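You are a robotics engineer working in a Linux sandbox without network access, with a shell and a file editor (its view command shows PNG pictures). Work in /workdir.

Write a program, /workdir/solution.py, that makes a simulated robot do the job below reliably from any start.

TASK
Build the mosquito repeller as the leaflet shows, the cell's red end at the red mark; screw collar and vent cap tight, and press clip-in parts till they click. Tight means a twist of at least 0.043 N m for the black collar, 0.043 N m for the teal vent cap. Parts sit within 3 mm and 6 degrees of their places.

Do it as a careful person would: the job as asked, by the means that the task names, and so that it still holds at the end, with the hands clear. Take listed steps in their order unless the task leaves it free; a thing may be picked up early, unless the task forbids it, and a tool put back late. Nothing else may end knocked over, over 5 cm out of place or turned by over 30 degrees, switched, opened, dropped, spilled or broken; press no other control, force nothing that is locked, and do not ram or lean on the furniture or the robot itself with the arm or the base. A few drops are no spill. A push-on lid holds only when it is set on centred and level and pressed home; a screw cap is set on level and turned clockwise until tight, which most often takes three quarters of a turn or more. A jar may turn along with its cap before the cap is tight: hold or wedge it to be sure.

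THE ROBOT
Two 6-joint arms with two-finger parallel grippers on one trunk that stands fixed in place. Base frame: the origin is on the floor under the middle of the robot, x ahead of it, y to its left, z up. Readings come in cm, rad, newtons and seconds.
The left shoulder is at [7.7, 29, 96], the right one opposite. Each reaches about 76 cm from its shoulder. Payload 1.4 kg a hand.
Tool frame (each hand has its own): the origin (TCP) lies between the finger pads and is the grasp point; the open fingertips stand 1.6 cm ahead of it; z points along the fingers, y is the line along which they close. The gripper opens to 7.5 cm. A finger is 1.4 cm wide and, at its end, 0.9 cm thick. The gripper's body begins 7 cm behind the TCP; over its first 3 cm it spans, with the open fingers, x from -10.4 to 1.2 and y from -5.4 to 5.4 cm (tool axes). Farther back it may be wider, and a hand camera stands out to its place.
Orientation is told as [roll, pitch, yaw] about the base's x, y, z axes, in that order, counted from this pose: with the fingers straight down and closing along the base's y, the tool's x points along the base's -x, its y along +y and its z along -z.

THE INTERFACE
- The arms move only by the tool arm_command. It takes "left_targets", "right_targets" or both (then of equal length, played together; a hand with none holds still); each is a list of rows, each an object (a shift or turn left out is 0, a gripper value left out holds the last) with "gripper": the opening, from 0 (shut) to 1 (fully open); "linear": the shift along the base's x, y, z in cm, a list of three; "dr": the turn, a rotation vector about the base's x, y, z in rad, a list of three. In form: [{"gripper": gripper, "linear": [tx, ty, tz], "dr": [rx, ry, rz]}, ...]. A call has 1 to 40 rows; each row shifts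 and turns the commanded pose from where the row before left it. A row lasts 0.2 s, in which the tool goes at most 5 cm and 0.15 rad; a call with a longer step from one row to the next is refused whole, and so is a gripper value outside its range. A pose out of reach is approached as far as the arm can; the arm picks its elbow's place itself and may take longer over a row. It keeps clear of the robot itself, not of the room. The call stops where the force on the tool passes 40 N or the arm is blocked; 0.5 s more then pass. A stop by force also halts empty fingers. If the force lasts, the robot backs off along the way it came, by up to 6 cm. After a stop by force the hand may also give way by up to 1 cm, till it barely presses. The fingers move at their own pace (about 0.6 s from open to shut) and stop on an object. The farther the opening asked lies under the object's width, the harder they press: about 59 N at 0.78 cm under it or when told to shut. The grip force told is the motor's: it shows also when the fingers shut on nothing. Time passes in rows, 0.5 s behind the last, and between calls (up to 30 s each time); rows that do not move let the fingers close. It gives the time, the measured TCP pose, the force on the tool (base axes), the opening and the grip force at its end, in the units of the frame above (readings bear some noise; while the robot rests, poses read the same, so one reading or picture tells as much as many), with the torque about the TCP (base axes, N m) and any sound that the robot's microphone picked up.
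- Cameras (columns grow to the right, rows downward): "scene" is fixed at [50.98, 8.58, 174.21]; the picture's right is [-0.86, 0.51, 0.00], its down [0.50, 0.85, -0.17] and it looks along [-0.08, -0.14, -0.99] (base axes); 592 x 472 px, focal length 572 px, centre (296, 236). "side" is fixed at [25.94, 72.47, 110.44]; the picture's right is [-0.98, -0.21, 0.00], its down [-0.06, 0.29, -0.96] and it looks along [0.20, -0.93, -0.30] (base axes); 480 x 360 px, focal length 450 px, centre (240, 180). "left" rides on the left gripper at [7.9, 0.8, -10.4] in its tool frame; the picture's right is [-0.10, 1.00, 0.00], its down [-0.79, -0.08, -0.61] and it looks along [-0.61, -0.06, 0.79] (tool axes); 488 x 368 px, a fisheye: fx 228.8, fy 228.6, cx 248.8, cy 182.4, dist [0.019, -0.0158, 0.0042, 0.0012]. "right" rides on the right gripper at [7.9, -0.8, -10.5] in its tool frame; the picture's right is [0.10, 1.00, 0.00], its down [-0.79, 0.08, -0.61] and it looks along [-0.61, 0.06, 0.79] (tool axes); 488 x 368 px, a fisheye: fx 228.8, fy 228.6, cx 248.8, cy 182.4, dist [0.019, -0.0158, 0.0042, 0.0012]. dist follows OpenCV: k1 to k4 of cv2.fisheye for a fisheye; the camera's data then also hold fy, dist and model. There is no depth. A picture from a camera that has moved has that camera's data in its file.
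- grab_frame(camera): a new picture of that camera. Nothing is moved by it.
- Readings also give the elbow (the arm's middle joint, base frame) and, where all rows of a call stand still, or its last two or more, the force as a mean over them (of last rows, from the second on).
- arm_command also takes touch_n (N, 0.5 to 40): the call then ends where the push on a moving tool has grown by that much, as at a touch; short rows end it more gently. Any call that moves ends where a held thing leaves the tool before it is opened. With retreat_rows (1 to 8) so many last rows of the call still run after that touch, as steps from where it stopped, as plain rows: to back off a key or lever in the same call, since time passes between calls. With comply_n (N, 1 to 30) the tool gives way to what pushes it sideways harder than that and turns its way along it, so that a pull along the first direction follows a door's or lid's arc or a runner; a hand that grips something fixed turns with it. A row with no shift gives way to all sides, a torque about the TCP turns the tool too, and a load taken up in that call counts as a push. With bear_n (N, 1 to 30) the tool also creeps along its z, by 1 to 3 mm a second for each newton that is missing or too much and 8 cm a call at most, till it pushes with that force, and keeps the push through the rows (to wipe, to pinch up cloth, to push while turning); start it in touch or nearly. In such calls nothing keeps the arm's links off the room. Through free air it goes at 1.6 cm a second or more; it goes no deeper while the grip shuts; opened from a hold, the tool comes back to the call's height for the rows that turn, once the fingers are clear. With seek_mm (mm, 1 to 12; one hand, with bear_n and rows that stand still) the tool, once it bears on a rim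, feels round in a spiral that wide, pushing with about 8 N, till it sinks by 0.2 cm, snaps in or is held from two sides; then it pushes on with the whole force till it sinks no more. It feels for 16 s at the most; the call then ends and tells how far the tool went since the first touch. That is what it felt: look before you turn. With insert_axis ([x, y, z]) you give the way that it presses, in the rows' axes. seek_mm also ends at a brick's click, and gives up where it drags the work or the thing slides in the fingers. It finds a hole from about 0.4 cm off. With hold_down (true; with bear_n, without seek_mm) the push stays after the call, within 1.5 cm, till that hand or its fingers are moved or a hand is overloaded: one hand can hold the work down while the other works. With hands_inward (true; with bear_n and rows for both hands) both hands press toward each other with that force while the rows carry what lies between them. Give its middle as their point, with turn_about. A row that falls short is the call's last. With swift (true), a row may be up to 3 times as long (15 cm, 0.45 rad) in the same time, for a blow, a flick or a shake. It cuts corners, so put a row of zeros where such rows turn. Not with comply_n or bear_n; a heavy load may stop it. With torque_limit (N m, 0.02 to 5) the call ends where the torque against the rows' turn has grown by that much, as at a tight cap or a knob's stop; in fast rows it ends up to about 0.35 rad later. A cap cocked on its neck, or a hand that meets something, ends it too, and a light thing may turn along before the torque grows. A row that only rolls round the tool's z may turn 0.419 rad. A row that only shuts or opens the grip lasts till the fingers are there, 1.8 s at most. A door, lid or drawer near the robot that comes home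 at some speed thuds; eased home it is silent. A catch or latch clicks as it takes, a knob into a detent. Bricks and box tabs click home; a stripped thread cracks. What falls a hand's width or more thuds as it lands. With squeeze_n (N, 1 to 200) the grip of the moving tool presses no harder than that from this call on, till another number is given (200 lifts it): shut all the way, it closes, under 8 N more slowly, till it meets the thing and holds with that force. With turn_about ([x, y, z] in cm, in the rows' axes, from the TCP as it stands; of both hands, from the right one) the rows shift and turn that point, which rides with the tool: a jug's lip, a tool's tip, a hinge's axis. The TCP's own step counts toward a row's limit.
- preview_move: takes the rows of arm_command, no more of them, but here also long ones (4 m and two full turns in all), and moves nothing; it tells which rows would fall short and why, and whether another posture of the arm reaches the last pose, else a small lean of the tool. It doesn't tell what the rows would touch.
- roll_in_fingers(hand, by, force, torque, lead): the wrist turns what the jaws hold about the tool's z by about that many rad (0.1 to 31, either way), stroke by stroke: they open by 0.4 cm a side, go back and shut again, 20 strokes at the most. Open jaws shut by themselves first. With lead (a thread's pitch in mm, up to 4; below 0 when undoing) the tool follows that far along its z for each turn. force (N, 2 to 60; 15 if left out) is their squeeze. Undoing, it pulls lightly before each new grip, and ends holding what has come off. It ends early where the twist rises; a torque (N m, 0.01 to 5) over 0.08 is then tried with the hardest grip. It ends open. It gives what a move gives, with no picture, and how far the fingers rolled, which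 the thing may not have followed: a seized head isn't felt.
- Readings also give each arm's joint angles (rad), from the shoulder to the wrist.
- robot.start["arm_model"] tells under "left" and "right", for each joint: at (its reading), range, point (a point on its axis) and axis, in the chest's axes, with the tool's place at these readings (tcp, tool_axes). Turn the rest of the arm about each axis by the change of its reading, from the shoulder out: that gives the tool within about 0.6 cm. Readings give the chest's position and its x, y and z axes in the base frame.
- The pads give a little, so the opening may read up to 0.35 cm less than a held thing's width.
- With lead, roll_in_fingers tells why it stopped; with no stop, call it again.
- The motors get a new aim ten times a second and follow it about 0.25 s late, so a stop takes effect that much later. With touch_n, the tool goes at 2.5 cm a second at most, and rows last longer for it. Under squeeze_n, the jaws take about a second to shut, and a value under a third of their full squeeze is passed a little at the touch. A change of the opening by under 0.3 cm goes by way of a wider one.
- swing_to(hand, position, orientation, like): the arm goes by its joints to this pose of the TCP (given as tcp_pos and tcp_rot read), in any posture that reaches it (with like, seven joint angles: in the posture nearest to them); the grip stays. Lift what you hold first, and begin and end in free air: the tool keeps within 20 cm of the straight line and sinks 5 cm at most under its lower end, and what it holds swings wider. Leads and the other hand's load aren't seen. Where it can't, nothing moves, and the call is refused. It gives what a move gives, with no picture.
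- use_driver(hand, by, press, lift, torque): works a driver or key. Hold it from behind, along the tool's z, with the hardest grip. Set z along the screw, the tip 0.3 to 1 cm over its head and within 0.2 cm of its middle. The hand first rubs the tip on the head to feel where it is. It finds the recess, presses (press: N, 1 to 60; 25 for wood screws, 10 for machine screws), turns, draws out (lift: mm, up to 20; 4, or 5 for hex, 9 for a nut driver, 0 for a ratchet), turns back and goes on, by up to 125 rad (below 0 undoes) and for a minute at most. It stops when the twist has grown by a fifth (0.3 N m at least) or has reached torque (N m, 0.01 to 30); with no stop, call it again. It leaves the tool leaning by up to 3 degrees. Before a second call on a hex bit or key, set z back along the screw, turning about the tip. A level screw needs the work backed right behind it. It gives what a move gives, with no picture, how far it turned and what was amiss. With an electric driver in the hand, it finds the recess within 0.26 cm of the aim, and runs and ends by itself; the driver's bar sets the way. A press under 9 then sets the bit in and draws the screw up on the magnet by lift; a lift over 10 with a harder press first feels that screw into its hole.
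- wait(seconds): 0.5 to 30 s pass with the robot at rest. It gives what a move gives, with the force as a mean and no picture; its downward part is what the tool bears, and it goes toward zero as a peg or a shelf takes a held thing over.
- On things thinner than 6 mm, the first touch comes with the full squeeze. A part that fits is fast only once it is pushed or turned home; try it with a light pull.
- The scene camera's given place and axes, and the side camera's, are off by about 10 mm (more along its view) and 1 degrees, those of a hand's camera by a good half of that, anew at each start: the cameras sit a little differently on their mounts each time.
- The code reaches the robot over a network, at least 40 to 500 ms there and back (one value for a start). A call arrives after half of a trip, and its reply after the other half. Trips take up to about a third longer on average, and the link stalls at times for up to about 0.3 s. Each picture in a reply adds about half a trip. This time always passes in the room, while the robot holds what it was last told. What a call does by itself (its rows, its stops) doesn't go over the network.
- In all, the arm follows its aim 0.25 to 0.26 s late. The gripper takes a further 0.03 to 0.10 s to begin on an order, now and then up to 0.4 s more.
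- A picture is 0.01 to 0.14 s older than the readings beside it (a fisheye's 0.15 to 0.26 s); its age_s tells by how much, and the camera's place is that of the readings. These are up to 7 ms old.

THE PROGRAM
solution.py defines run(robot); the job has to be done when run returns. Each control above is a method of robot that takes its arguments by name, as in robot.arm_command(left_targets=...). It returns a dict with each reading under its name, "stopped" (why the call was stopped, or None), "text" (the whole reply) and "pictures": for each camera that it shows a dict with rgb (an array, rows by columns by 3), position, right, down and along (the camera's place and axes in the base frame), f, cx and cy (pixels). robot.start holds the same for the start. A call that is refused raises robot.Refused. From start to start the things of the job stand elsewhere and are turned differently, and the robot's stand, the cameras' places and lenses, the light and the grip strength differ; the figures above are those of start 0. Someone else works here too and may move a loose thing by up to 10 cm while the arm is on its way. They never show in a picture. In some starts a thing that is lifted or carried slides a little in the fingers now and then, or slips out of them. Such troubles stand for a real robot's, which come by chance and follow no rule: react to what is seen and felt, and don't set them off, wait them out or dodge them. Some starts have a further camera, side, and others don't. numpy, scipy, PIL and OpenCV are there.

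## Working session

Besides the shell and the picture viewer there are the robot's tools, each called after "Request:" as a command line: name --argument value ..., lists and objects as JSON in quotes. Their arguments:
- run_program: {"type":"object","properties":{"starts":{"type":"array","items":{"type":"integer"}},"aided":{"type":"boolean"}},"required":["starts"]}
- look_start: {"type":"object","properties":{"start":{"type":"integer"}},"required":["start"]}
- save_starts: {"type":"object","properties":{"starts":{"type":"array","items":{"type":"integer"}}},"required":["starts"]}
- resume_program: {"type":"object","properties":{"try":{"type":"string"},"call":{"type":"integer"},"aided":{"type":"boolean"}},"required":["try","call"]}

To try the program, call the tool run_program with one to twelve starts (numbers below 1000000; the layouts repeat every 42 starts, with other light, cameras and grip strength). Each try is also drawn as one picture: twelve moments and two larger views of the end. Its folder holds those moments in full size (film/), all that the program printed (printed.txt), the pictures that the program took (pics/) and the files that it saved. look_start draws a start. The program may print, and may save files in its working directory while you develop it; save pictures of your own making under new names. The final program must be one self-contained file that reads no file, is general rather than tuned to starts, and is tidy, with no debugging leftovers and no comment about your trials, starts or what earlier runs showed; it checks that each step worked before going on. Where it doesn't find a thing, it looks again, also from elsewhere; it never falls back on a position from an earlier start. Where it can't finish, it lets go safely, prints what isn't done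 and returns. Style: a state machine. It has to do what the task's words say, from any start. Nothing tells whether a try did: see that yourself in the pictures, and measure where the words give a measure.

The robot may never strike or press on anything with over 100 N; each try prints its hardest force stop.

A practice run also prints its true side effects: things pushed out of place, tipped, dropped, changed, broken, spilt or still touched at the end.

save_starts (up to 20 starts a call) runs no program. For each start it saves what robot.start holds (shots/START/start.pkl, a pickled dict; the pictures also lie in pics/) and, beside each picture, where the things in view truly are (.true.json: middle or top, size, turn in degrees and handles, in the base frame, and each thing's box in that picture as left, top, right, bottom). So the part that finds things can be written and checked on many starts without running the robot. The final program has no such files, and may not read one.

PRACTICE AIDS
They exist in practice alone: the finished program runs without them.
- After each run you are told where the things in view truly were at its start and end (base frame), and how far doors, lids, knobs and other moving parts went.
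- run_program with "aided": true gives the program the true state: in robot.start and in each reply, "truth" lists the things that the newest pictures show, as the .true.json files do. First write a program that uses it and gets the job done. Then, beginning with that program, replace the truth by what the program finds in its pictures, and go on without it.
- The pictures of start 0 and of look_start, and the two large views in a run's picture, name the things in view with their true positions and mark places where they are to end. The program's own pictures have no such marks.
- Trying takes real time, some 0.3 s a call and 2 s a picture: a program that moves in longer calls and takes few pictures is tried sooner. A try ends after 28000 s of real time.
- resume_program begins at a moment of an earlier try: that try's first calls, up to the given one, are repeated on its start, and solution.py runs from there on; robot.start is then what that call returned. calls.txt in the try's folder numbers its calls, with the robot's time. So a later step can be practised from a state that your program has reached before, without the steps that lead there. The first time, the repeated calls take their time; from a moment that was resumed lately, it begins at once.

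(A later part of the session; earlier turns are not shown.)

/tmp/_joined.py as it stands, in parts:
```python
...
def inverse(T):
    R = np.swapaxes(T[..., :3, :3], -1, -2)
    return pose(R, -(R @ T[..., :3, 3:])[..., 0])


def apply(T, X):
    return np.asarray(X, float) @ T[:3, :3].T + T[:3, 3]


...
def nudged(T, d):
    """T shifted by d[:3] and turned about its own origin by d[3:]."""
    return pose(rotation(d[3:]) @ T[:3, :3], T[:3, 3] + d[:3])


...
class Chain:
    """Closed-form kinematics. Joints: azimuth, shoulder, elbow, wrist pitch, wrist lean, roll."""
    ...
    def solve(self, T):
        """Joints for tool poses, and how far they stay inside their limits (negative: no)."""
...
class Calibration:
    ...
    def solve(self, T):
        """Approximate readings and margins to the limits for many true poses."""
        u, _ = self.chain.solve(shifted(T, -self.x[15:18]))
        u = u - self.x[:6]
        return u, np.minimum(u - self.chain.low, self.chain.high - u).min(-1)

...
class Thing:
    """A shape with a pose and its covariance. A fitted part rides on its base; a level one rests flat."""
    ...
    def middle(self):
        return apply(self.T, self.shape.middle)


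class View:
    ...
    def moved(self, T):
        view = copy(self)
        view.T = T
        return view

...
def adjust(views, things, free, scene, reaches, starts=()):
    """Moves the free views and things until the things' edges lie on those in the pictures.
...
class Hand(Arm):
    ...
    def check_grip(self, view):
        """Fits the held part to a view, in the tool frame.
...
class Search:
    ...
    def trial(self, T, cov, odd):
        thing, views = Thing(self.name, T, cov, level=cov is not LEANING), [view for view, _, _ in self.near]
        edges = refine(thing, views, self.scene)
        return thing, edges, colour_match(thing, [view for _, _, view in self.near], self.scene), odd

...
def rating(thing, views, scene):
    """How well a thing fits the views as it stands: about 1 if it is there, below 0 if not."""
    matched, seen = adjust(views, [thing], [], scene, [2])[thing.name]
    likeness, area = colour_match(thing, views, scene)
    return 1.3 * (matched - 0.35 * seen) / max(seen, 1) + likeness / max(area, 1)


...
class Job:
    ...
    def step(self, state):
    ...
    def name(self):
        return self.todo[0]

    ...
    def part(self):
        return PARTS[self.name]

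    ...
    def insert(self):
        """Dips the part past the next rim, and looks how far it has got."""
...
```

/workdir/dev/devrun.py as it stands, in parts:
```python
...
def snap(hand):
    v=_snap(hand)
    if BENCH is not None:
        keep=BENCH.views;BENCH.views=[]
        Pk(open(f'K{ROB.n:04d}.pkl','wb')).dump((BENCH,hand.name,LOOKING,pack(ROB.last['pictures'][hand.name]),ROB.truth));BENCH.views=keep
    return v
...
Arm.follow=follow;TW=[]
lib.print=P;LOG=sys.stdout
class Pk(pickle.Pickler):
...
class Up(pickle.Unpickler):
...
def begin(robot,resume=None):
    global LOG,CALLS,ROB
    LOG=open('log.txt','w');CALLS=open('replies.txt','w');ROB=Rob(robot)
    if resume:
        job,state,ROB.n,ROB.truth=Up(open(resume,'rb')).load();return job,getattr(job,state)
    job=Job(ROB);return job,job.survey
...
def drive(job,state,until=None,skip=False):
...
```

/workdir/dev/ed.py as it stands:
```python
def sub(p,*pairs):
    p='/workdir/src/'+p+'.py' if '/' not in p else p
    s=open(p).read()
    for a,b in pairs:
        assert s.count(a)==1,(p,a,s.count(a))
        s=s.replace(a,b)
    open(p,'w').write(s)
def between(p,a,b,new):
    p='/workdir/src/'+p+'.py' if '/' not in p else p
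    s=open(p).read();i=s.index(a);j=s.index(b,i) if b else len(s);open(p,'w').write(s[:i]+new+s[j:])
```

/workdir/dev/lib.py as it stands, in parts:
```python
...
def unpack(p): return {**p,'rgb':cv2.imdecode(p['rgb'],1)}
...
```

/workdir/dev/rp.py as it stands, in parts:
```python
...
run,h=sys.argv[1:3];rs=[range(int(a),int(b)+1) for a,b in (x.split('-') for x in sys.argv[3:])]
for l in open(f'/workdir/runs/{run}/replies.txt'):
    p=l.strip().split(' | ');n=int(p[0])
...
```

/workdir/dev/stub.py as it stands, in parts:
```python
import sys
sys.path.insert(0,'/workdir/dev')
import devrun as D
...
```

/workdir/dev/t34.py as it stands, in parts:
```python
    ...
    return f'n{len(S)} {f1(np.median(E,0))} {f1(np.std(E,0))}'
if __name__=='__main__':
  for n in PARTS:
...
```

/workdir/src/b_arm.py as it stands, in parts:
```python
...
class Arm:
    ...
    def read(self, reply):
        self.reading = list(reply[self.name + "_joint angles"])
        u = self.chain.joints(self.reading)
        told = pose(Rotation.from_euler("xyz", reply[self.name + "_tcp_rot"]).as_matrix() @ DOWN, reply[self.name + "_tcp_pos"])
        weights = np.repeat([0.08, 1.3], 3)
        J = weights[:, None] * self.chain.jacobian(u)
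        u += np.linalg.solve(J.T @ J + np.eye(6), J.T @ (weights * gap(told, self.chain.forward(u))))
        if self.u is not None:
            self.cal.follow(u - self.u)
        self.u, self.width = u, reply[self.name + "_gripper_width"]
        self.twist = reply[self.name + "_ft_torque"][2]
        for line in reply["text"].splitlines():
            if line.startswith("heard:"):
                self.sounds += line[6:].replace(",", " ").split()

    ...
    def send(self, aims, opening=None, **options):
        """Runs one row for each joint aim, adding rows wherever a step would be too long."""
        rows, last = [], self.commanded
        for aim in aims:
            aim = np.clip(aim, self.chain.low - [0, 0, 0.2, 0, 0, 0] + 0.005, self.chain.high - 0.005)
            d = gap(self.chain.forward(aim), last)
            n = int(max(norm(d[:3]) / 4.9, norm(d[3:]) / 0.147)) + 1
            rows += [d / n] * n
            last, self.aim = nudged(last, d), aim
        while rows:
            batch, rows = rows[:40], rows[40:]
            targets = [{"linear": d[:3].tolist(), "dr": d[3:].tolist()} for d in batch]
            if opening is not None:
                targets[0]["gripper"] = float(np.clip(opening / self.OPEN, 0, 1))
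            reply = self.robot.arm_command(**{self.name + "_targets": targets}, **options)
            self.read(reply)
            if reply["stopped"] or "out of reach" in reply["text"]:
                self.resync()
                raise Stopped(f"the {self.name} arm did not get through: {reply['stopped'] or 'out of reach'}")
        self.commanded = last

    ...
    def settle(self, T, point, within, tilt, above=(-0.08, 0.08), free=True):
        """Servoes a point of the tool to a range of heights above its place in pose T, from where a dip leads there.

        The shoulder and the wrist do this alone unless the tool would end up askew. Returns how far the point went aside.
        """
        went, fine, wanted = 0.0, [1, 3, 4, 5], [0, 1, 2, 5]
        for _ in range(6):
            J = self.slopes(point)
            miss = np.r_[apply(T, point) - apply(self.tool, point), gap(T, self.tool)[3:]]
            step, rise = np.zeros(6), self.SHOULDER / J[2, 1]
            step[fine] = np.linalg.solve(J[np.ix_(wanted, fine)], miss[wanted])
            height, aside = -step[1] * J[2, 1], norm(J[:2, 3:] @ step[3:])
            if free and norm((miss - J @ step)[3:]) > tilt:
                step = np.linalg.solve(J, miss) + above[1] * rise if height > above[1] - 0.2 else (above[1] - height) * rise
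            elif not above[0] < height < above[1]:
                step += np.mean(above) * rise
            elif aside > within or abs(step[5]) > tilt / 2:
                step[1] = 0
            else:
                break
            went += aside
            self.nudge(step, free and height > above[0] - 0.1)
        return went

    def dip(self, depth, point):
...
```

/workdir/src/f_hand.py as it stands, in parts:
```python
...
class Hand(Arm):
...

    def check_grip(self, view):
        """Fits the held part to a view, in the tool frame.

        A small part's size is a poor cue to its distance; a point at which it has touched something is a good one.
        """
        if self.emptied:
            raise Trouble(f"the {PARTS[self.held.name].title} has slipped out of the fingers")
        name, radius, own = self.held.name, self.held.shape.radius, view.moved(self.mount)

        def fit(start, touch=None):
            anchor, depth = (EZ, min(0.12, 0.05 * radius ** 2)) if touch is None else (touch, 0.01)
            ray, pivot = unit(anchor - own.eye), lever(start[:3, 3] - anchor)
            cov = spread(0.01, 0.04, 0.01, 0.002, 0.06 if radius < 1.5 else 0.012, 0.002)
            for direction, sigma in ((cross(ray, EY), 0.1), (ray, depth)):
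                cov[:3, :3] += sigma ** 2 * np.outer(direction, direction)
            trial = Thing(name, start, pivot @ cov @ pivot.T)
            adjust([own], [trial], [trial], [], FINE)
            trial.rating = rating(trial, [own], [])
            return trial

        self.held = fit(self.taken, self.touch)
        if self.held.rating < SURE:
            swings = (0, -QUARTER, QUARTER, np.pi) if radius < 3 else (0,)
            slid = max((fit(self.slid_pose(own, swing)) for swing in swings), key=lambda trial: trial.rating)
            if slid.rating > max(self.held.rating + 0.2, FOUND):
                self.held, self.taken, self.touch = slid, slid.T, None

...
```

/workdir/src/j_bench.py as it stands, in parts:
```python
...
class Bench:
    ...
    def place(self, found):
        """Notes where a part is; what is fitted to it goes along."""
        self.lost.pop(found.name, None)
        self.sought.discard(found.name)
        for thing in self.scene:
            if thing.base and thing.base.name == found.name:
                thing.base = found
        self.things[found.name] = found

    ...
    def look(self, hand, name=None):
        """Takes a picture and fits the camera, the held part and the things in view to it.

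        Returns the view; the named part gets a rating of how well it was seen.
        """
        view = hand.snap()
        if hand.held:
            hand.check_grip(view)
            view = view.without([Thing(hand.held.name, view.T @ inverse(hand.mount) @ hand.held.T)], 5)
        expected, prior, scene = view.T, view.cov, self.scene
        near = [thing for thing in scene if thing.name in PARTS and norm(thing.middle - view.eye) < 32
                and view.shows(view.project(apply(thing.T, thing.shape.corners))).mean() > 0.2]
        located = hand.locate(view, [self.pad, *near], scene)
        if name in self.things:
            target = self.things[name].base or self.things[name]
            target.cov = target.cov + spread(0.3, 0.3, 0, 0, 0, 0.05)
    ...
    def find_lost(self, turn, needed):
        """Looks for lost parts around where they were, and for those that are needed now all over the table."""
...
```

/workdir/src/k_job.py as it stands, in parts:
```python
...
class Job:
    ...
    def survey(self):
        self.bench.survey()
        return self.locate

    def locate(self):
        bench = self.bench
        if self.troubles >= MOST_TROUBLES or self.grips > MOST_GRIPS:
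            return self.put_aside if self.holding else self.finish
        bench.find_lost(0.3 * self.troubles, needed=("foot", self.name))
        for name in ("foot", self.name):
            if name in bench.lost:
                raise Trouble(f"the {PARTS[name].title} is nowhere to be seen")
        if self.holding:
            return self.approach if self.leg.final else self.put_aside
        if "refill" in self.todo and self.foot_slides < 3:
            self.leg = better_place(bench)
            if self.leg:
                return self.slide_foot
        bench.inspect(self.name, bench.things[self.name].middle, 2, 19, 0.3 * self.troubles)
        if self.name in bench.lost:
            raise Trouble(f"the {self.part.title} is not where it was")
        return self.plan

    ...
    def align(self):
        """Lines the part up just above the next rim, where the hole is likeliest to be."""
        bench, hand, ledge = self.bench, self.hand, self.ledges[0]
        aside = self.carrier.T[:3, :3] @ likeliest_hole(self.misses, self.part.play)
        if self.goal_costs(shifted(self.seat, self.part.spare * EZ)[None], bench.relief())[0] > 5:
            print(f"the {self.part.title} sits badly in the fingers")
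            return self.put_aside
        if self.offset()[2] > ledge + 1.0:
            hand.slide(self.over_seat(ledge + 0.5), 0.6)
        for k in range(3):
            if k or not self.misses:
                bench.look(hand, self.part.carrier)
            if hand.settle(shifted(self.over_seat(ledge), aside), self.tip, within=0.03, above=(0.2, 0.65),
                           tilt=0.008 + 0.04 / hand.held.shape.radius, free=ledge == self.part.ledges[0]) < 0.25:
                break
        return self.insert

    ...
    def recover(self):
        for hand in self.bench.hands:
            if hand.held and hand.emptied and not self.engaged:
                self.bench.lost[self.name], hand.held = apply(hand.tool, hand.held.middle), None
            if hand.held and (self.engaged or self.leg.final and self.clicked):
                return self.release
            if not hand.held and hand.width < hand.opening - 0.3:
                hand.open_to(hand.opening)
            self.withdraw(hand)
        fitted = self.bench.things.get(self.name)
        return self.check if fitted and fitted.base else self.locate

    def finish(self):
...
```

```bash
cd /workdir && export OMP_NUM_THREADS=1 && cat > /tmp/e.py <<'EOF'
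import sys;sys.path.insert(0,'/workdir/dev')
from ed import *
sub('b_arm',('Returns how far the point went aside.','Returns how far the point went.'),('went, fine, wanted = 0.0, [1, 3, 4, 5], [0, 1, 2, 5]\n        for _ in range(6):','start, fine, wanted = apply(self.tool, point), [1, 3, 4, 5], [0, 1, 2, 5]\n        for _ in range(5):'),
('            went += aside\n',''),('        return went\n','        return norm((apply(self.tool, point) - start)[:2])\n'),('abs(step[5]) > tilt / 2','abs(step[5]) > 0.7 * tilt'))
sub('k_job',('within=0.03, above=(0.2, 0.65)','within=0.045, above=(0.18, 0.7)'),('free=ledge == self.part.ledges[0]) < 0.25','free=ledge == self.part.ledges[0]) < 0.35'))
sub('/workdir/dev/devrun.py',('lib.print=P;','''_nudge=Arm.nudge
def nudge(h,step,free=True):
    u=h.u;sd=h.cal.side.copy();_nudge(h,step,free);print(ROB.n,h.name[0],int(free),*np.round(np.r_[step*1000,(h.u-u)*1000,sd],1),file=NUDGES,flush=True)
Arm.nudge=nudge;NUDGES=open('/dev/null','w')
lib.print=P;'''),("global LOG,CALLS,ROB\n","global LOG,CALLS,ROB,NUDGES\n    NUDGES=open('nudges.txt','w')\n"))
EOF
python3 /tmp/e.py; cat > dev/smoke.py <<'EOF'
"""runs states from a checkpoint on an ideal fake robot with a frozen picture: smoke.py RUN ckN state[,state..] [name]"""
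import sys,os;sys.path.insert(0,'/workdir/dev')
from devrun import *
import devrun as D
class Ideal:
    Refused=KeyboardInterrupt
    def __init__(s,pic): s.pic=pic;s.start={};s.say=''
    def rep(s):
        r={'stopped':None,'text':s.say,'clock':0}
        for h in s.hands:
            T=s.T[h.name];u=h.chain.solve(T)[0];rd=np.zeros(7);rd[Chain.REAL]=u*h.chain.sign+Chain.ZERO
            r.update({h.name+'_joint angles':rd,h.name+'_tcp_pos':T[:3,3],h.name+'_tcp_rot':Rotation.from_matrix(T[:3,:3]@DOWN).as_euler('xyz'),h.name+'_gripper_width':s.w[h.name],h.name+'_ft_torque':[0,0,.2]})
        return r
    def arm_command(s,**a):
        for h in s.hands:
            for row in a.get(h.name+'_targets',[]):
                s.T[h.name]=nudged(s.T[h.name],np.r_[row['linear'],row['dr']])
                if 'gripper' in row: s.w[h.name]=row['gripper']*7.5 or s.job.leg.width-.05
        return s.rep()
    def wait(s,**a): return s.rep()
    swing_to=wait
    def grab_frame(s,camera): return {**s.rep(),'pictures':{camera:s.pic}}
def load(run,n):
    os.makedirs('/tmp/smoke',exist_ok=True);os.chdir('/tmp/smoke');d=f'/workdir/runs/{run}/'
    k=max(f for f in glob.glob(d+'K*.pkl') if int(f[-8:-4])<=n);D.ROB=None;pic=unpack(Up(open(k,'rb')).load()[3])
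    r=Ideal(pic);job,state=begin(r,d+f'ck{n:04d}.pkl');D.LOG=sys.stdout;r.job=job;r.hands=job.bench.hands
    r.T={h.name:h.commanded for h in r.hands};r.w={h.name:h.width for h in r.hands};return job,state,r
if __name__=='__main__':
    for st in sys.argv[3].split(','):
        job,state,r=load(sys.argv[1],int(sys.argv[2]))
        if len(sys.argv)>4: exec(sys.argv[4])
        n=[0]
        def until(j,s): n[0]+=1;return n[0]>int(os.environ.get('N',4))
        drive(job,getattr(job,st),until)
EOF
N=3 python3 dev/smoke.py 025_start125 65 release,press,caught,put_aside; N=12 python3 dev/smoke.py 025_start125 65 screw "PARTS['refill'].fixing=SCREW"; N=4 python3 dev/smoke.py 025_start125 65 release "PARTS['refill'].fixing=CLIP";  N=5 python3 dev/smoke.py 025_start125 65 release "PARTS['refill'].fixing=SCREW;job.seen_home=lambda v:(False,True);job.bench.check_around=lambda *a:0"
```

```text
RELEASE #65 [0.4 1.3 0.6] r1.2/0.4 err [1.1 0.7 0.4] t1 -3.60 -0.04 z2.0-7.4 t1 y0
CHECK #68
  #70 look l NOLOC [0.0 0.0 0.0 0.0 0.0 0.0] refill -0.22 [11.5 7.8 0.0 -0.0 0.0 0.2]
  seen refill 1 -0.12 rise 0.08 -3.60 -0.04 z2.0-7.4 t1 y0
  #73 look l NOLOC [0.0 0.0 0.0 0.0 0.0 0.0] refill -0.50 [3.4 0.5 0.0 -0.0 -0.0 2.9]
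  #76 look l NOLOC [0.0 0.0 0.0 0.0 0.0 0.0] refill -0.66 [-12.2 -0.3 -0.0 0.0 0.0 -10.8]
the refill is not home yet
LOCATE #76
  #79 look l NOLOC [0.0 0.0 0.0 0.0 0.0 0.0]
  #82 look l NOLOC [0.0 0.0 0.0 0.0 0.0 0.0]
  search refill None 
  #86 look r NOLOC [0.0 0.0 0.0 0.0 0.0 0.0]
  #89 look r NOLOC [0.0 0.0 0.0 0.0 0.0 0.0]
  #92 look r NOLOC [0.0 0.0 0.0 0.0 0.0 0.0]
  #95 look r NOLOC [0.0 0.0 0.0 0.0 0.0 0.0]
  #99 look l NOLOC [0.0 0.0 0.0 0.0 0.0 0.0]
  #102 look l NOLOC [0.0 0.0 0.0 0.0 0.0 0.0]
  #105 look l NOLOC [0.0 0.0 0.0 0.0 0.0 0.0]
  #108 look l NOLOC [0.0 0.0 0.0 0.0 0.0 0.0]
  search refill None 
the refill is nowhere to be seen
RECOVER #108
PRESS #65 [0.4 1.3 0.6] r1.2/0.4 err [1.1 0.7 0.4] t1 -3.60 -0.04 z2.0-7.4 t1 y0
  #72 look l NOLOC [0.0 0.0 0.0 0.0 0.0 0.0] foot -0.37 [7.0 -0.7 0.0 0.0 0.0 -6.5] held 0.40 [0.0 0.0 0.0 0.0 0.0 0.0]
RELEASE #72 [27.5 13.6 -122.9] r-0.4/0.4 err [14.9 26.9 -123.2] t7 -3.60 -0.04 z2.0-7.4 t1 y0
CHECK #75
  #77 look l NOLOC [0.0 0.0 0.0 0.0 0.0 0.0] refill -0.17 [4.5 8.9 0.0 0.0 0.0 6.1]
  seen refill 1 -0.09 rise 0.11 -3.60 -0.04 z2.0-7.4 t1 y0
  #81 look l NOLOC [0.0 0.0 0.0 0.0 0.0 0.0] refill -0.58 [2.3 0.8 0.0 -0.0 -0.0 2.7]
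  #84 look l NOLOC [0.0 0.0 0.0 0.0 0.0 0.0] refill -0.62 [-9.3 -1.3 -0.0 0.0 0.0 -11.5]
the refill is not home yet
LOCATE #84
CAUGHT #65 [0.4 1.3 0.6] r1.2/0.4 err [1.1 0.7 0.4] t1 -3.60 -0.04 z2.0-7.4 t1 y0
ALIGN #65 [1.3 4.8 7.2] r1.2/0.4 err [4.6 1.5 7.1] t1 -3.60 -0.04 z2.0-7.4 t1 y0
  #72 look l NOLOC [0.0 0.0 0.0 0.0 0.0 0.0] foot 0.44 [15.4 2.2 -0.0 -0.0 -0.0 0.3] held 0.16 [1.4 -0.3 0.8 0.0 1.4 -0.0]
  #79 look l NOLOC [0.0 0.0 0.0 0.0 0.0 0.0] foot 0.45 [14.6 4.3 0.0 0.0 0.0 0.1] held 0.16 [0.0 0.0 0.0 0.0 0.0 0.0]
INSERT #84 [-1.6 -4.5 18.9] r0.5/0.2 err [-4.0 -1.2 18.8] t1 -3.60 -0.04 z2.0-7.4 t1 y0
  #88 look l  [-1.7 2.0 5.7 0.1 0.3 -0.1] foot 1.18 [0.3 2.7 -0.1 0.1 0.0 -0.2] held 0.16 [0.0 0.0 0.0 0.0 0.0 0.0]
SINK #88 [0.9 6.3 5.7] r1.2/0.2 err [5.3 0.7 5.5] t3 -3.60 -0.04 z2.0-7.4 t1 y0
PUT_ASIDE #65
SET_DOWN #65
  #69 look l NOLOC [0.0 0.0 0.0 0.0 0.0 0.0] held 0.40 [0.0 0.0 0.0 0.0 0.0 0.0]
no longer in its place: vent cap, heater shell, cell cover, button cap
RECOVER #69
RELEASE #69 -3.60 -0.04 z2.0-7.4 t1 y0
SCREW #65 [0.4 1.3 0.6] r1.2/0.4 err [1.1 0.7 0.4] t1 -3.60 -0.04 z2.0-7.4 t1 y0
STROKE #65
  twists 1.1:0.20
WIND_BACK #67
STROKE #74
  twists 0.7:0.20
WIND_BACK #76
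STROKE #81
  twists 0.6:0.20
RELEASE #83 [-4.0 0.2 3.8] r1.2/0.4 err [-1.3 -3.1 3.6] t1 -3.60 -0.04 z2.0-7.4 t1 y0
CHECK #86
  #88 look l NOLOC [0.0 0.0 0.0 0.0 0.0 0.0] refill -0.27 [1.9 0.2 0.0 0.0 -0.0 -1.4]
  seen refill 1 -0.24 rise 0.05 -3.60 -0.04 z2.0-7.4 t1 y0
  #91 look l NOLOC [0.0 0.0 0.0 0.0 0.0 0.0] refill -0.49 [2.4 -1.9 0.0 -0.0 -0.0 1.9]
  #94 look l NOLOC [0.0 0.0 0.0 0.0 0.0 0.0] refill -0.42 [4.1 -5.9 -0.0 0.0 -0.0 -8.1]
the refill is not home yet
LOCATE #94
  #97 look l NOLOC [0.0 0.0 0.0 0.0 0.0 0.0]
  #100 look l NOLOC [0.0 0.0 0.0 0.0 0.0 0.0]
  search refill None 
  #104 look r NOLOC [0.0 0.0 0.0 0.0 0.0 0.0]
  #107 look r NOLOC [0.0 0.0 0.0 0.0 0.0 0.0]
  #110 look r NOLOC [0.0 0.0 0.0 0.0 0.0 0.0]
  #113 look r NOLOC [0.0 0.0 0.0 0.0 0.0 0.0]
  #117 look l NOLOC [0.0 0.0 0.0 0.0 0.0 0.0]
  #120 look l NOLOC [0.0 0.0 0.0 0.0 0.0 0.0]
  #123 look l NOLOC [0.0 0.0 0.0 0.0 0.0 0.0]
  #126 look l NOLOC [0.0 0.0 0.0 0.0 0.0 0.0]
  search refill None 
the refill is nowhere to be seen
RECOVER #126
LOCATE #128
  #131 look l NOLOC [0.0 0.0 0.0 0.0 0.0 0.0]
  #134 look l NOLOC [0.0 0.0 0.0 0.0 0.0 0.0]
  search refill None 
  #138 look r NOLOC [0.0 0.0 0.0 0.0 0.0 0.0]
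  #141 look r NOLOC [0.0 0.0 0.0 0.0 0.0 0.0]
  #144 look r NOLOC [0.0 0.0 0.0 0.0 0.0 0.0]
  #147 look r NOLOC [0.0 0.0 0.0 0.0 0.0 0.0]
  #151 look l NOLOC [0.0 0.0 0.0 0.0 0.0 0.0]
  #154 look l NOLOC [0.0 0.0 0.0 0.0 0.0 0.0]
  #157 look l NOLOC [0.0 0.0 0.0 0.0 0.0 0.0]
  #160 look l NOLOC [0.0 0.0 0.0 0.0 0.0 0.0]
  search refill None 
the refill is nowhere to be seen
RECOVER #160
LOCATE #162
RELEASE #65 [0.4 1.3 0.6] r1.2/0.4 err [1.1 0.7 0.4] t1 -3.60 -0.04 z2.0-7.4 t1 y0
CHECK #68
PRESS_HOME #68
  #71 look l NOLOC [0.0 0.0 0.0 0.0 0.0 0.0] refill 0.02 [5.2 0.2 0.0 -0.0 -0.0 3.8]
no longer in its place: heating ring, vent cap, heater foot, heater shell
RECOVER #71
CHECK #73
RELEASE #65 [0.4 1.3 0.6] r1.2/0.4 err [1.1 0.7 0.4] t1 -3.60 -0.04 z2.0-7.4 t1 y0
CHECK #68
^^^^^^^^^^^^^^^^^^^^^
  File "/workdir/dev/devrun.py", line 56, in look
    v=_look(b,hand,name);o=[f'  #{ROB.n} look {hand.name[0]}','' if b.views and b.views[-1] is v else 'NOLOC',f1(gap(hand.tool,e)*MM)]
  File "/tmp/_joined.py", line 1727, in look
    view = hand.snap()
  File "/workdir/dev/devrun.py", line 46, in snap
    Pk(open(f'K{ROB.n:04d}.pkl','wb')).dump((BENCH,hand.name,LOOKING,pack(ROB.last['pictures'][hand.name]),ROB.truth));BENCH.views=keep
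    ~~~~~~~~~~~~~~~~~~~~~~~~~~~~~~~~~~~~~~~^^^^^^^^^^^^^^^^^^^^^^^^^^^^^^^^^^^^^^^^^^^^^^^^^^^^^^^^^^^^^^^^^^^^^^^^^^^
_pickle.PicklingError: Can't pickle <function <lambda> at 0x7fe2dc0ae200>: attribute lookup <lambda> on __main__ failed
```

```bash
cd /workdir && export OMP_NUM_THREADS=1 && cat > /tmp/e.py <<'EOF'
import sys;sys.path.insert(0,'/workdir/dev')
from ed import *
sub('f_hand',('def check_grip(self, view):','def check_grip(self, view, scene):'),
('''own = self.held.name, self.held.shape.radius, view.moved(self.mount)
''','''own = self.held.name, self.held.shape.radius, view.moved(self.mount)
        scene = [Thing(thing.name, inverse(self.tool) @ thing.T) for thing in scene if thing.base or thing.name == "foot"]
'''),('''            adjust([own], [trial], [trial], [], FINE)
            trial.rating = rating(trial, [own], [])''','''            adjust([own], [trial], [trial], scene, FINE)
            trial.rating = rating(trial, [own], scene)'''))
sub('j_bench',('hand.check_grip(view)','hand.check_grip(view, self.scene)'),
('''        for thing in self.scene:
            if thing.name in PARTS and not thing.base and norm(thing.middle[:2] - point[:2]) < 20:''','''        for thing in self.scene if view in self.views else ():
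            if thing.name in PARTS and not thing.base and norm(thing.middle[:2] - point[:2]) < 20:'''))
sub('k_job',('''        fitted = self.bench.things.get(self.name)
        return self.check if fitted and fitted.base else self.locate
''','''        return self.locate
'''),('''            return self.approach if self.leg.final else self.put_aside
''','''            return self.approach if self.leg.final else self.put_aside
        if bench.things[self.name].base:
            return self.check
'''),('''        bench.find_lost(0.3 * self.troubles, needed=("foot", self.name))
''','''        bench.find_lost(0.3 * self.troubles, needed=("foot", self.name))
'''))
EOF
python3 /tmp/e.py; ls -la dev | awk '{print $5,$9}' | tr '\n' ' '; ls runs | sed 's/_.*//' | uniq -c | tr '\n' ' '; for f in dev/t1[0-9].py dev/t2[0-2].py; do echo $f: $(head -3 $f | grep -v import | cut -c1-120); done; df -h /workdir | tail -1
```

```text
  4096 . 4096 .. 4096 __pycache__ 3163 ba.py 1345 cam.py 6144064 col.npy 1350 col.py 844 col2.py 2660 data.py 8558 devrun.py 389 ed.py 1405 exp1.py 2432 exp2.py 504 fing.json 4206 fing.py 87372344 inhand.pkl 1396 kin.py 86 lg.sh 2148 lib.py 1120 lint.py 1230 loc.py 2587 models.py 1465 par.json 1820 rig.py 547 rp.py 673 sheet.py 1883 smoke.py 248 stub.py 983 t1.py 1045 t10.py 586 t11.py 3138 t12.py 887 t13.py 921 t14.py 763 t15.py 430 t16.py 678 t17.py 380 t18.py 1041 t19.py 2520 t2.py 903 t20.py 395 t21.py 860 t22.py 612 t23.py 534 t24.py 996 t25.py 1010 t26.py 1685 t27.py 982 t28.py 701 t29.py 1725 t3.py 558 t30.py 600 t31.py 1051 t32.py 1226 t33.py 669 t34.py 413 t35.py 860 t36.py 848 t4.py 1084 t5.py 762 t6.py 396 t7.py 688 t8.py 65 t9.py 7138 vis.py       1 004       1 005       3 006       2 007       1 008       2 009      10 010       1 011       1 012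       1 013       1 014       1 015       1 016       1 017       4 018       4 019       2 020       2 021       1 022       6 023       6 024      12 025 dev/t10.py: def err(t,tr): k=t.name;T=t.T;tilt=np.degrees(np.arccos(np.clip(T[2,2],-1,1)));e=(t.middle-tr['c'])*10
dev/t11.py: out=[] for s in range(42):
dev/t12.py: def true_pose(k,t,pad):
dev/t13.py: for a in sys.argv[1:]: s,name=a.split(':');b=B(int(s))
dev/t14.py: c=[] for s in range(48):
dev/t15.py: o=pickle.load(open(sorted(glob.glob('/workdir/runs/*/fr.pkl'))[-1],'rb')) kind,move,rev,nd,step,b,u1,u,aim,F,Tq=[np.array([r[k] for r in o]) for k in range(11)]
dev/t16.py: D.ROB=None
dev/t17.py:
dev/t18.py: last={}
dev/t19.py: out=[]
dev/t20.py: # rectified leaflet from the best hand view
dev/t21.py:
dev/t22.py: src=open('/workdir/src/i_plan.py').read();i=src.index('def freeing_leg');j=src.index('def better_place')
/dev/vda        252G  3.9G   78G   5% /
```

```bash
cd /workdir && cat dev/data.py | head -50; cat dev/t10.py; ls runs/010* -d; ls runs/010_start* | head -12
```

```text
from lib import *
RUNS=sorted(glob.glob('/workdir/runs/009_*')+glob.glob('/workdir/runs/010_*'))
def load(run):
    R=list(stream(run+'/views.pkl'));head=R[0];s=int(run.split('start')[-1]);V=[]
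    H={};pad=Thing('pad',head['pad'])
    for n in('left','right'):
        h=Hand.__new__(Hand);Arm.__init__(h,Fake(head['start']),n);h.mount=head['mount'][n];h.white=np.ones(3);H[n]=h
    for r in R[1:]:
        h=H[r['hand']];h.width=r['width'];h.observe(r['u']);h.cal.side=r['side'];v=h.view_of(unpack(r['pic']));v.tag,v.hand=r['tag'],r['hand'];e=v.T;v.ok=h.locate(v,[pad],[]);v.innov=gap(v.T,e);V.append(v)
    tr=truth_of(s);T={'pad':Thing('pad',head['pad'])}
    for k,t in tr.items():
        c=np.array(t['centre'])+head['off'];t['c']=c
        if k=='cell': T[k]=Thing(k,pose(about(1,np.pi/2),c-[3.25,0,0]))
        elif k!='pad' and t['tilt']==0: T[k]=Thing(k,pose(about(2,np.radians(t['yaw'])),[c[0],c[1],t['foot_top_z'][0]]))
    return s,head,V,T,tr
def cached(run):
    f=run+'/cache.pkl'
    if not os.path.exists(f):
        s,head,V,T,tr=load(run);things=list(T.values());own=[(v.T,v.cov) for v in V]
        for t in things: t.cov=spread(.05,.05,.03,.005,.005,.02)
        for v in V: v.cov=spread(*[.3]*3,*[.01]*3)
        adjust(V,things,V+things[1:],things,(7,5,4,3,2,2))
        for v,o in zip(V,own): v.own=o;v.image=v.image.astype(np.float16)
        pickle.dump((s,head,V,{k:t.T for k,t in T.items()},tr),open(f,'wb'))
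    s,head,V,T,tr=pickle.load(open(f,'rb'))
    for v in V: v.image=v.image.astype(np.float32)
    return s,head,V,{k:Thing(k,t) for k,t in T.items()},tr
def closeup(v,X,size,n=260,things=(),gain=None):
    z=unit(X-v.eye);r=unit(np.cross(z,EZ));dn=np.cross(z,r);a,b=np.meshgrid(*[np.linspace(-size,size,n)]*2)
    uv=v.project(X+a[...,None]*r+b[...,None]*dn).astype(np.float32);im=cv2.remap(v.image,uv,None,cv2.INTER_CUBIC)
    im=np.clip(im*(gain or 230/np.percentile(im,99)),0,255).astype(np.uint8)
    for t in things:
        P=v.contour(t,things)[0]-v.eye;P=P*(norm(X-v.eye)/(P@z))[:,None]
        for p in P: cv2.circle(im,tuple(np.round((np.array([p@r,p@dn])/size+1)/2*(n-1)*16).astype(int)),12,(255,0,255),-1,cv2.LINE_AA,4)
    return im
def ready(run):
    s,head,V,T,tr=cached(run if run[0]=='/' else glob.glob(f'/workdir/runs/0[01][09]_start{run}')[0]);pad=T['pad'];scene=[Thing('trunk',np.eye(4)),Thing('leaflet',pose(about(1,-.94),(12.8,9.5,0)),base=pad),pad]
    for h in('left','right'):
        W=[np.median(v.sample(v.skin(pad,scene)[0]),0) for v in V if v.hand==h and v.tag=='survey']
        for v in V:
            v.maps={}
            if v.hand==h: v.white=np.median(W,0)
    return s,V,T,tr,scene
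from data import *
def err(t,tr):
    k=t.name;T=t.T;tilt=np.degrees(np.arccos(np.clip(T[2,2],-1,1)));e=(t.middle-tr['c'])*10
    dt=tilt-(90 if k=='cell' else tr['tilt']);dy=0
    if k=='cell': dy=np.degrees(np.arctan2(T[1,2],T[0,2]))
    elif PARTS[k].turns and tr['tilt']<40: dy=np.degrees(wrap(np.arctan2(T[1,0],T[0,0])-np.radians(tr['yaw']+90*(k=='ring')),2*np.pi/PARTS[k].turns))
    return e,dt,dy
if __name__=='__main__':
  for run in RUNS[int(sys.argv[1])::2]:
    s,V,T,tr,scene=ready(run);t0=time.time();out=[];c=T['pad'].T[:2,3];G=table_grid(c-[15,30],c+[12,40],.4)
    for k in PARTS:
        S=[v for v in V if v.tag in('survey',k)];close='*'*any(v.tag==k for v in V)
        r=Search(k,S,scene).run(G)
        if not r: out.append(f'{k}:NONE');continue
        t=r[0];scene.append(t);e,dt,dy=err(t,tr[k]);bad=norm(e)>3.5 or abs(dt)>7 or abs(dy)>8
        out.append(f"{k[:3]}{close}{t.rating:.2f}"+(f"!!{e.round()} {dt:.0f}/{tr[k]['tilt']} {dy:.0f}" if bad else ''))
    print(s,f'{time.time()-t0:.0f}s',' '.join(out),flush=True)
runs/010_start15
runs/010_start19
runs/010_start2
runs/010_start23
runs/010_start24
runs/010_start25
runs/010_start32
runs/010_start35
runs/010_start6
runs/010_start9
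runs/010_start15:
cache.pkl
calls.txt
film
film.png
log.txt
pics
printed.txt
solution.py
views.pkl

runs/010_start19:
```

```bash
cd /workdir && export OMP_NUM_THREADS=1 && grep -n "search\|PICK" runs/023_start{3,9,25,19}/log.txt | grep -B0 -A1 "search" | cut -c10-130 | grep -v "^--" | head -70
```

```text
start3/log.txt:16:  search cell None 
start3/log.txt:19:PICK #114 cell right stop tilt=10 5.42 t=246

start3/log.txt:57:  search lens 0.39 [-0.0 1.4 -3.3] tilt 8/41 yaw 104/-156.0
start3/log.txt:58:  search lens 0.46 [0.0 0.9 1.6] tilt 36/41 yaw 142/-156.0
start3/log.txt:59:  search lens 0.42 [0.3 0.5 -2.4] tilt 9/41 yaw -39/-156.0
start3/log.txt:60:PICK #560 lens left final tilt=4 1.98 t=1193

start3/log.txt:104:  search button 0.55 [3.3 1.4 0.5] tilt 66/63 yaw 180/-32.0
start3/log.txt:105:PICK #978 button left final tilt=56 4.16 t=2037

start3/log.txt:119:  search button 0.55 [-0.9 1.1 -1.1] tilt 0/90 yaw -66/58.0
start3/log.txt:120:PICK #1119 button left final tilt=0 1.37 t=2366

start3/log.txt:135:  search button None 
start3/log.txt:138:  search button -0.03 [249.4 83.1 750.0] tilt 0/180 yaw -139/87.0
start3/log.txt:139:  search button 0.34 [478.0 -107.9 764.0] tilt 0/180 yaw -71/87.0
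start9/log.txt:2:  search foot 0.63 [0.8 3.9 0.0] tilt 0/0 yaw 155/157.0
start9/log.txt:3:  search refill 0.47 [1.5 2.1 0.0] tilt 0/0 yaw -14/-17.0
start9/log.txt:4:  search ring 0.40 [-1.4 2.3 1.0] tilt 90/33 yaw 47/-149.0
start9/log.txt:5:  search ring 0.34 [2.4 0.4 1.0] tilt 90/33 yaw -118/-149.0
start9/log.txt:6:PICK #39 cell right stop tilt=11 5.43 t=96

start9/log.txt:37:  search button 0.51 [-0.1 0.2 0.0] tilt 0/63 yaw 13/173.0
start9/log.txt:38:PICK #405 button left final tilt=0 1.83 t=784

start9/log.txt:77:  search wick 0.64 [13.6 1.2 -23.6] tilt 90/90 yaw -113/154.0
start9/log.txt:78:PICK #908 wick left stop tilt=0 25.79 t=1798
start9/log.txt:81:  search wick 0.90 [-0.2 -3.2 2.1] tilt 90/90 yaw -95/154.0
start9/log.txt:82:PICK #927 wick left free tilt=30 1.53 t=1826

start9/log.txt:98:  search ring 0.38 [2.7 0.5 1.0] tilt 90/33 yaw -115/-149.0
start9/log.txt:99:  search ring 0.45 [-0.8 1.0 0.9] tilt 90/33 yaw 167/-149.0
start9/log.txt:100:  search ring 0.29 [-0.9 2.6 1.0] tilt 94/33 yaw 60/-149.0
start9/log.txt:103:  search ring 0.38 [-0.8 1.8 1.0] tilt 90/33 yaw 121/-149.0
start9/log.txt:104:  search ring 0.48 [0.4 -0.6 2.4] tilt 45/33 yaw -153/-149.0
start9/log.txt:105:PICK #1184 ring left final tilt=33 2.13 t=2336

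start25/log.txt:2:  search shell 0.46 [12.6 -1.4 -12.0] tilt 93/90 yaw 180/180.0
start25/log.txt:3:  search lens 0.71 [62.4 -140.7 -9.0] tilt 90/7 yaw -113/-134.0
start25/log.txt:13:PICK #82 cell right stop tilt=21 5.79 t=204

start25/log.txt:17:  search ring 0.43 [2.4 1.7 0.0] tilt 0/17 yaw -62/-62.0
start25/log.txt:18:PICK #132 cell left final tilt=0 1.75 t=321

start25/log.txt:31:  search lens None 
start25/log.txt:34:  search lens 0.00 [214.6 -81.9 0.0] tilt 0/180 yaw 0/-47.0
start25/log.txt:35:  search lens 0.73 [-1.1 -2.7 -1.7] tilt 66/180 yaw 73/-47.0
start25/log.txt:36:PICK #359 lens right stop tilt=40 17.60 t=812

start25/log.txt:88:  search wick 0.75 [0.3 -3.4 1.7] tilt 172/7 yaw 98/-75.0
start25/log.txt:89:PICK #897 wick right free tilt=20 0.40 t=2022
start25/log.txt:91:  search wick 0.72 [5.4 0.5 -0.6] tilt 90/90 yaw -127/-35.0
start25/log.txt:92:PICK #926 wick right stop tilt=0 25.77 t=2087
start25/log.txt:94:  search wick 0.86 [7.6 5.0 0.4] tilt 90/90 yaw -159/-67.0
start25/log.txt:95:PICK #957 wick left stop tilt=0 26.26 t=2154
start25/log.txt:98:  search wick 1.11 [2.7 3.0 -0.6] tilt 90/90 yaw -159/-67.0
start25/log.txt:99:PICK #987 wick left final tilt=40 20.65 t=2235
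start25/log.txt:103:  search ring 0.37 [11.0 5.4 -0.1] tilt 0/17 yaw 116/-62.0
start25/log.txt:104:  search cap 1.09 [6.4 -1.8 -0.1] tilt 0/0 yaw -99/164.0
start25/log.txt:105:  search wick 0.86 [3.7 3.3 -0.3] tilt 90/90 yaw 20/-67.0
start25/log.txt:106:PICK #1012 wick left final tilt=40 20.52 t=2306
start25/log.txt:110:  search cap 1.12 [5.9 -2.5 0.2] tilt 0/0 yaw -87/164.0
start25/log.txt:112:  search wick 0.96 [6.4 5.2 -0.6] tilt 90/90 yaw 20/-67.0
start25/log.txt:113:PICK #1032 wick left final tilt=40 20.65 t=2364
start25/log.txt:118:  search cap 1.19 [5.8 -1.6 -0.0] tilt 0/0 yaw -35/164.0
start25/log.txt:120:  search wick 1.09 [1.5 3.7 -0.6] tilt 90/90 yaw 19/-67.0
start25/log.txt:121:PICK #1051 wick right stop tilt=0 26.43 t=2420
start25/log.txt:125:  search cap 1.04 [6.3 -2.8 0.2] tilt 0/0 yaw -108/164.0
start25/log.txt:127:  search wick 1.06 [3.2 4.0 -0.6] tilt 90/90 yaw 19/-67.0
```

```bash
cd /workdir && wc -l src/*.py && ls dev runs | head -100
```

```text
   121 src/a_geometry.py
   278 src/b_arm.py
   181 src/c_shapes.py
   240 src/d_vision.py
    62 src/e_room.py
   240 src/f_hand.py
    60 src/g_parts.py
   207 src/h_find.py
   273 src/i_plan.py
   184 src/j_bench.py
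   468 src/k_job.py
  2314 total
dev:
__pycache__
ba.py
cam.py
col.npy
col.py
col2.py
data.py
devrun.py
ed.py
exp1.py
exp2.py
fing.json
fing.py
inhand.pkl
kin.py
lg.sh
lib.py
lint.py
loc.py
models.py
par.json
rig.py
rp.py
sheet.py
smoke.py
stub.py
t1.py
t10.py
t11.py
t12.py
t13.py
t14.py
t15.py
t16.py
t17.py
t18.py
t19.py
t2.py
t20.py
t21.py
t22.py
t23.py
t24.py
t25.py
t26.py
t27.py
t28.py
t29.py
t3.py
t30.py
t31.py
t32.py
t33.py
t34.py
t35.py
t36.py
t4.py
t5.py
t6.py
t7.py
t8.py
t9.py
vis.py

runs:
004_start4
005_start0
006_start19
006_start49
006_start7
007_start4
007_start6
008_start4
009_start3
009_start5
010_start15
010_start19
010_start2
010_start23
010_start24
010_start25
010_start32
010_start35
010_start6
010_start9
011_start30
012_start30
013_start30
014_start30
015_start30
016_start30
017_start30
018_start1
018_start20
018_start36
018_start41
019_start1
019_start20
019_start36
```

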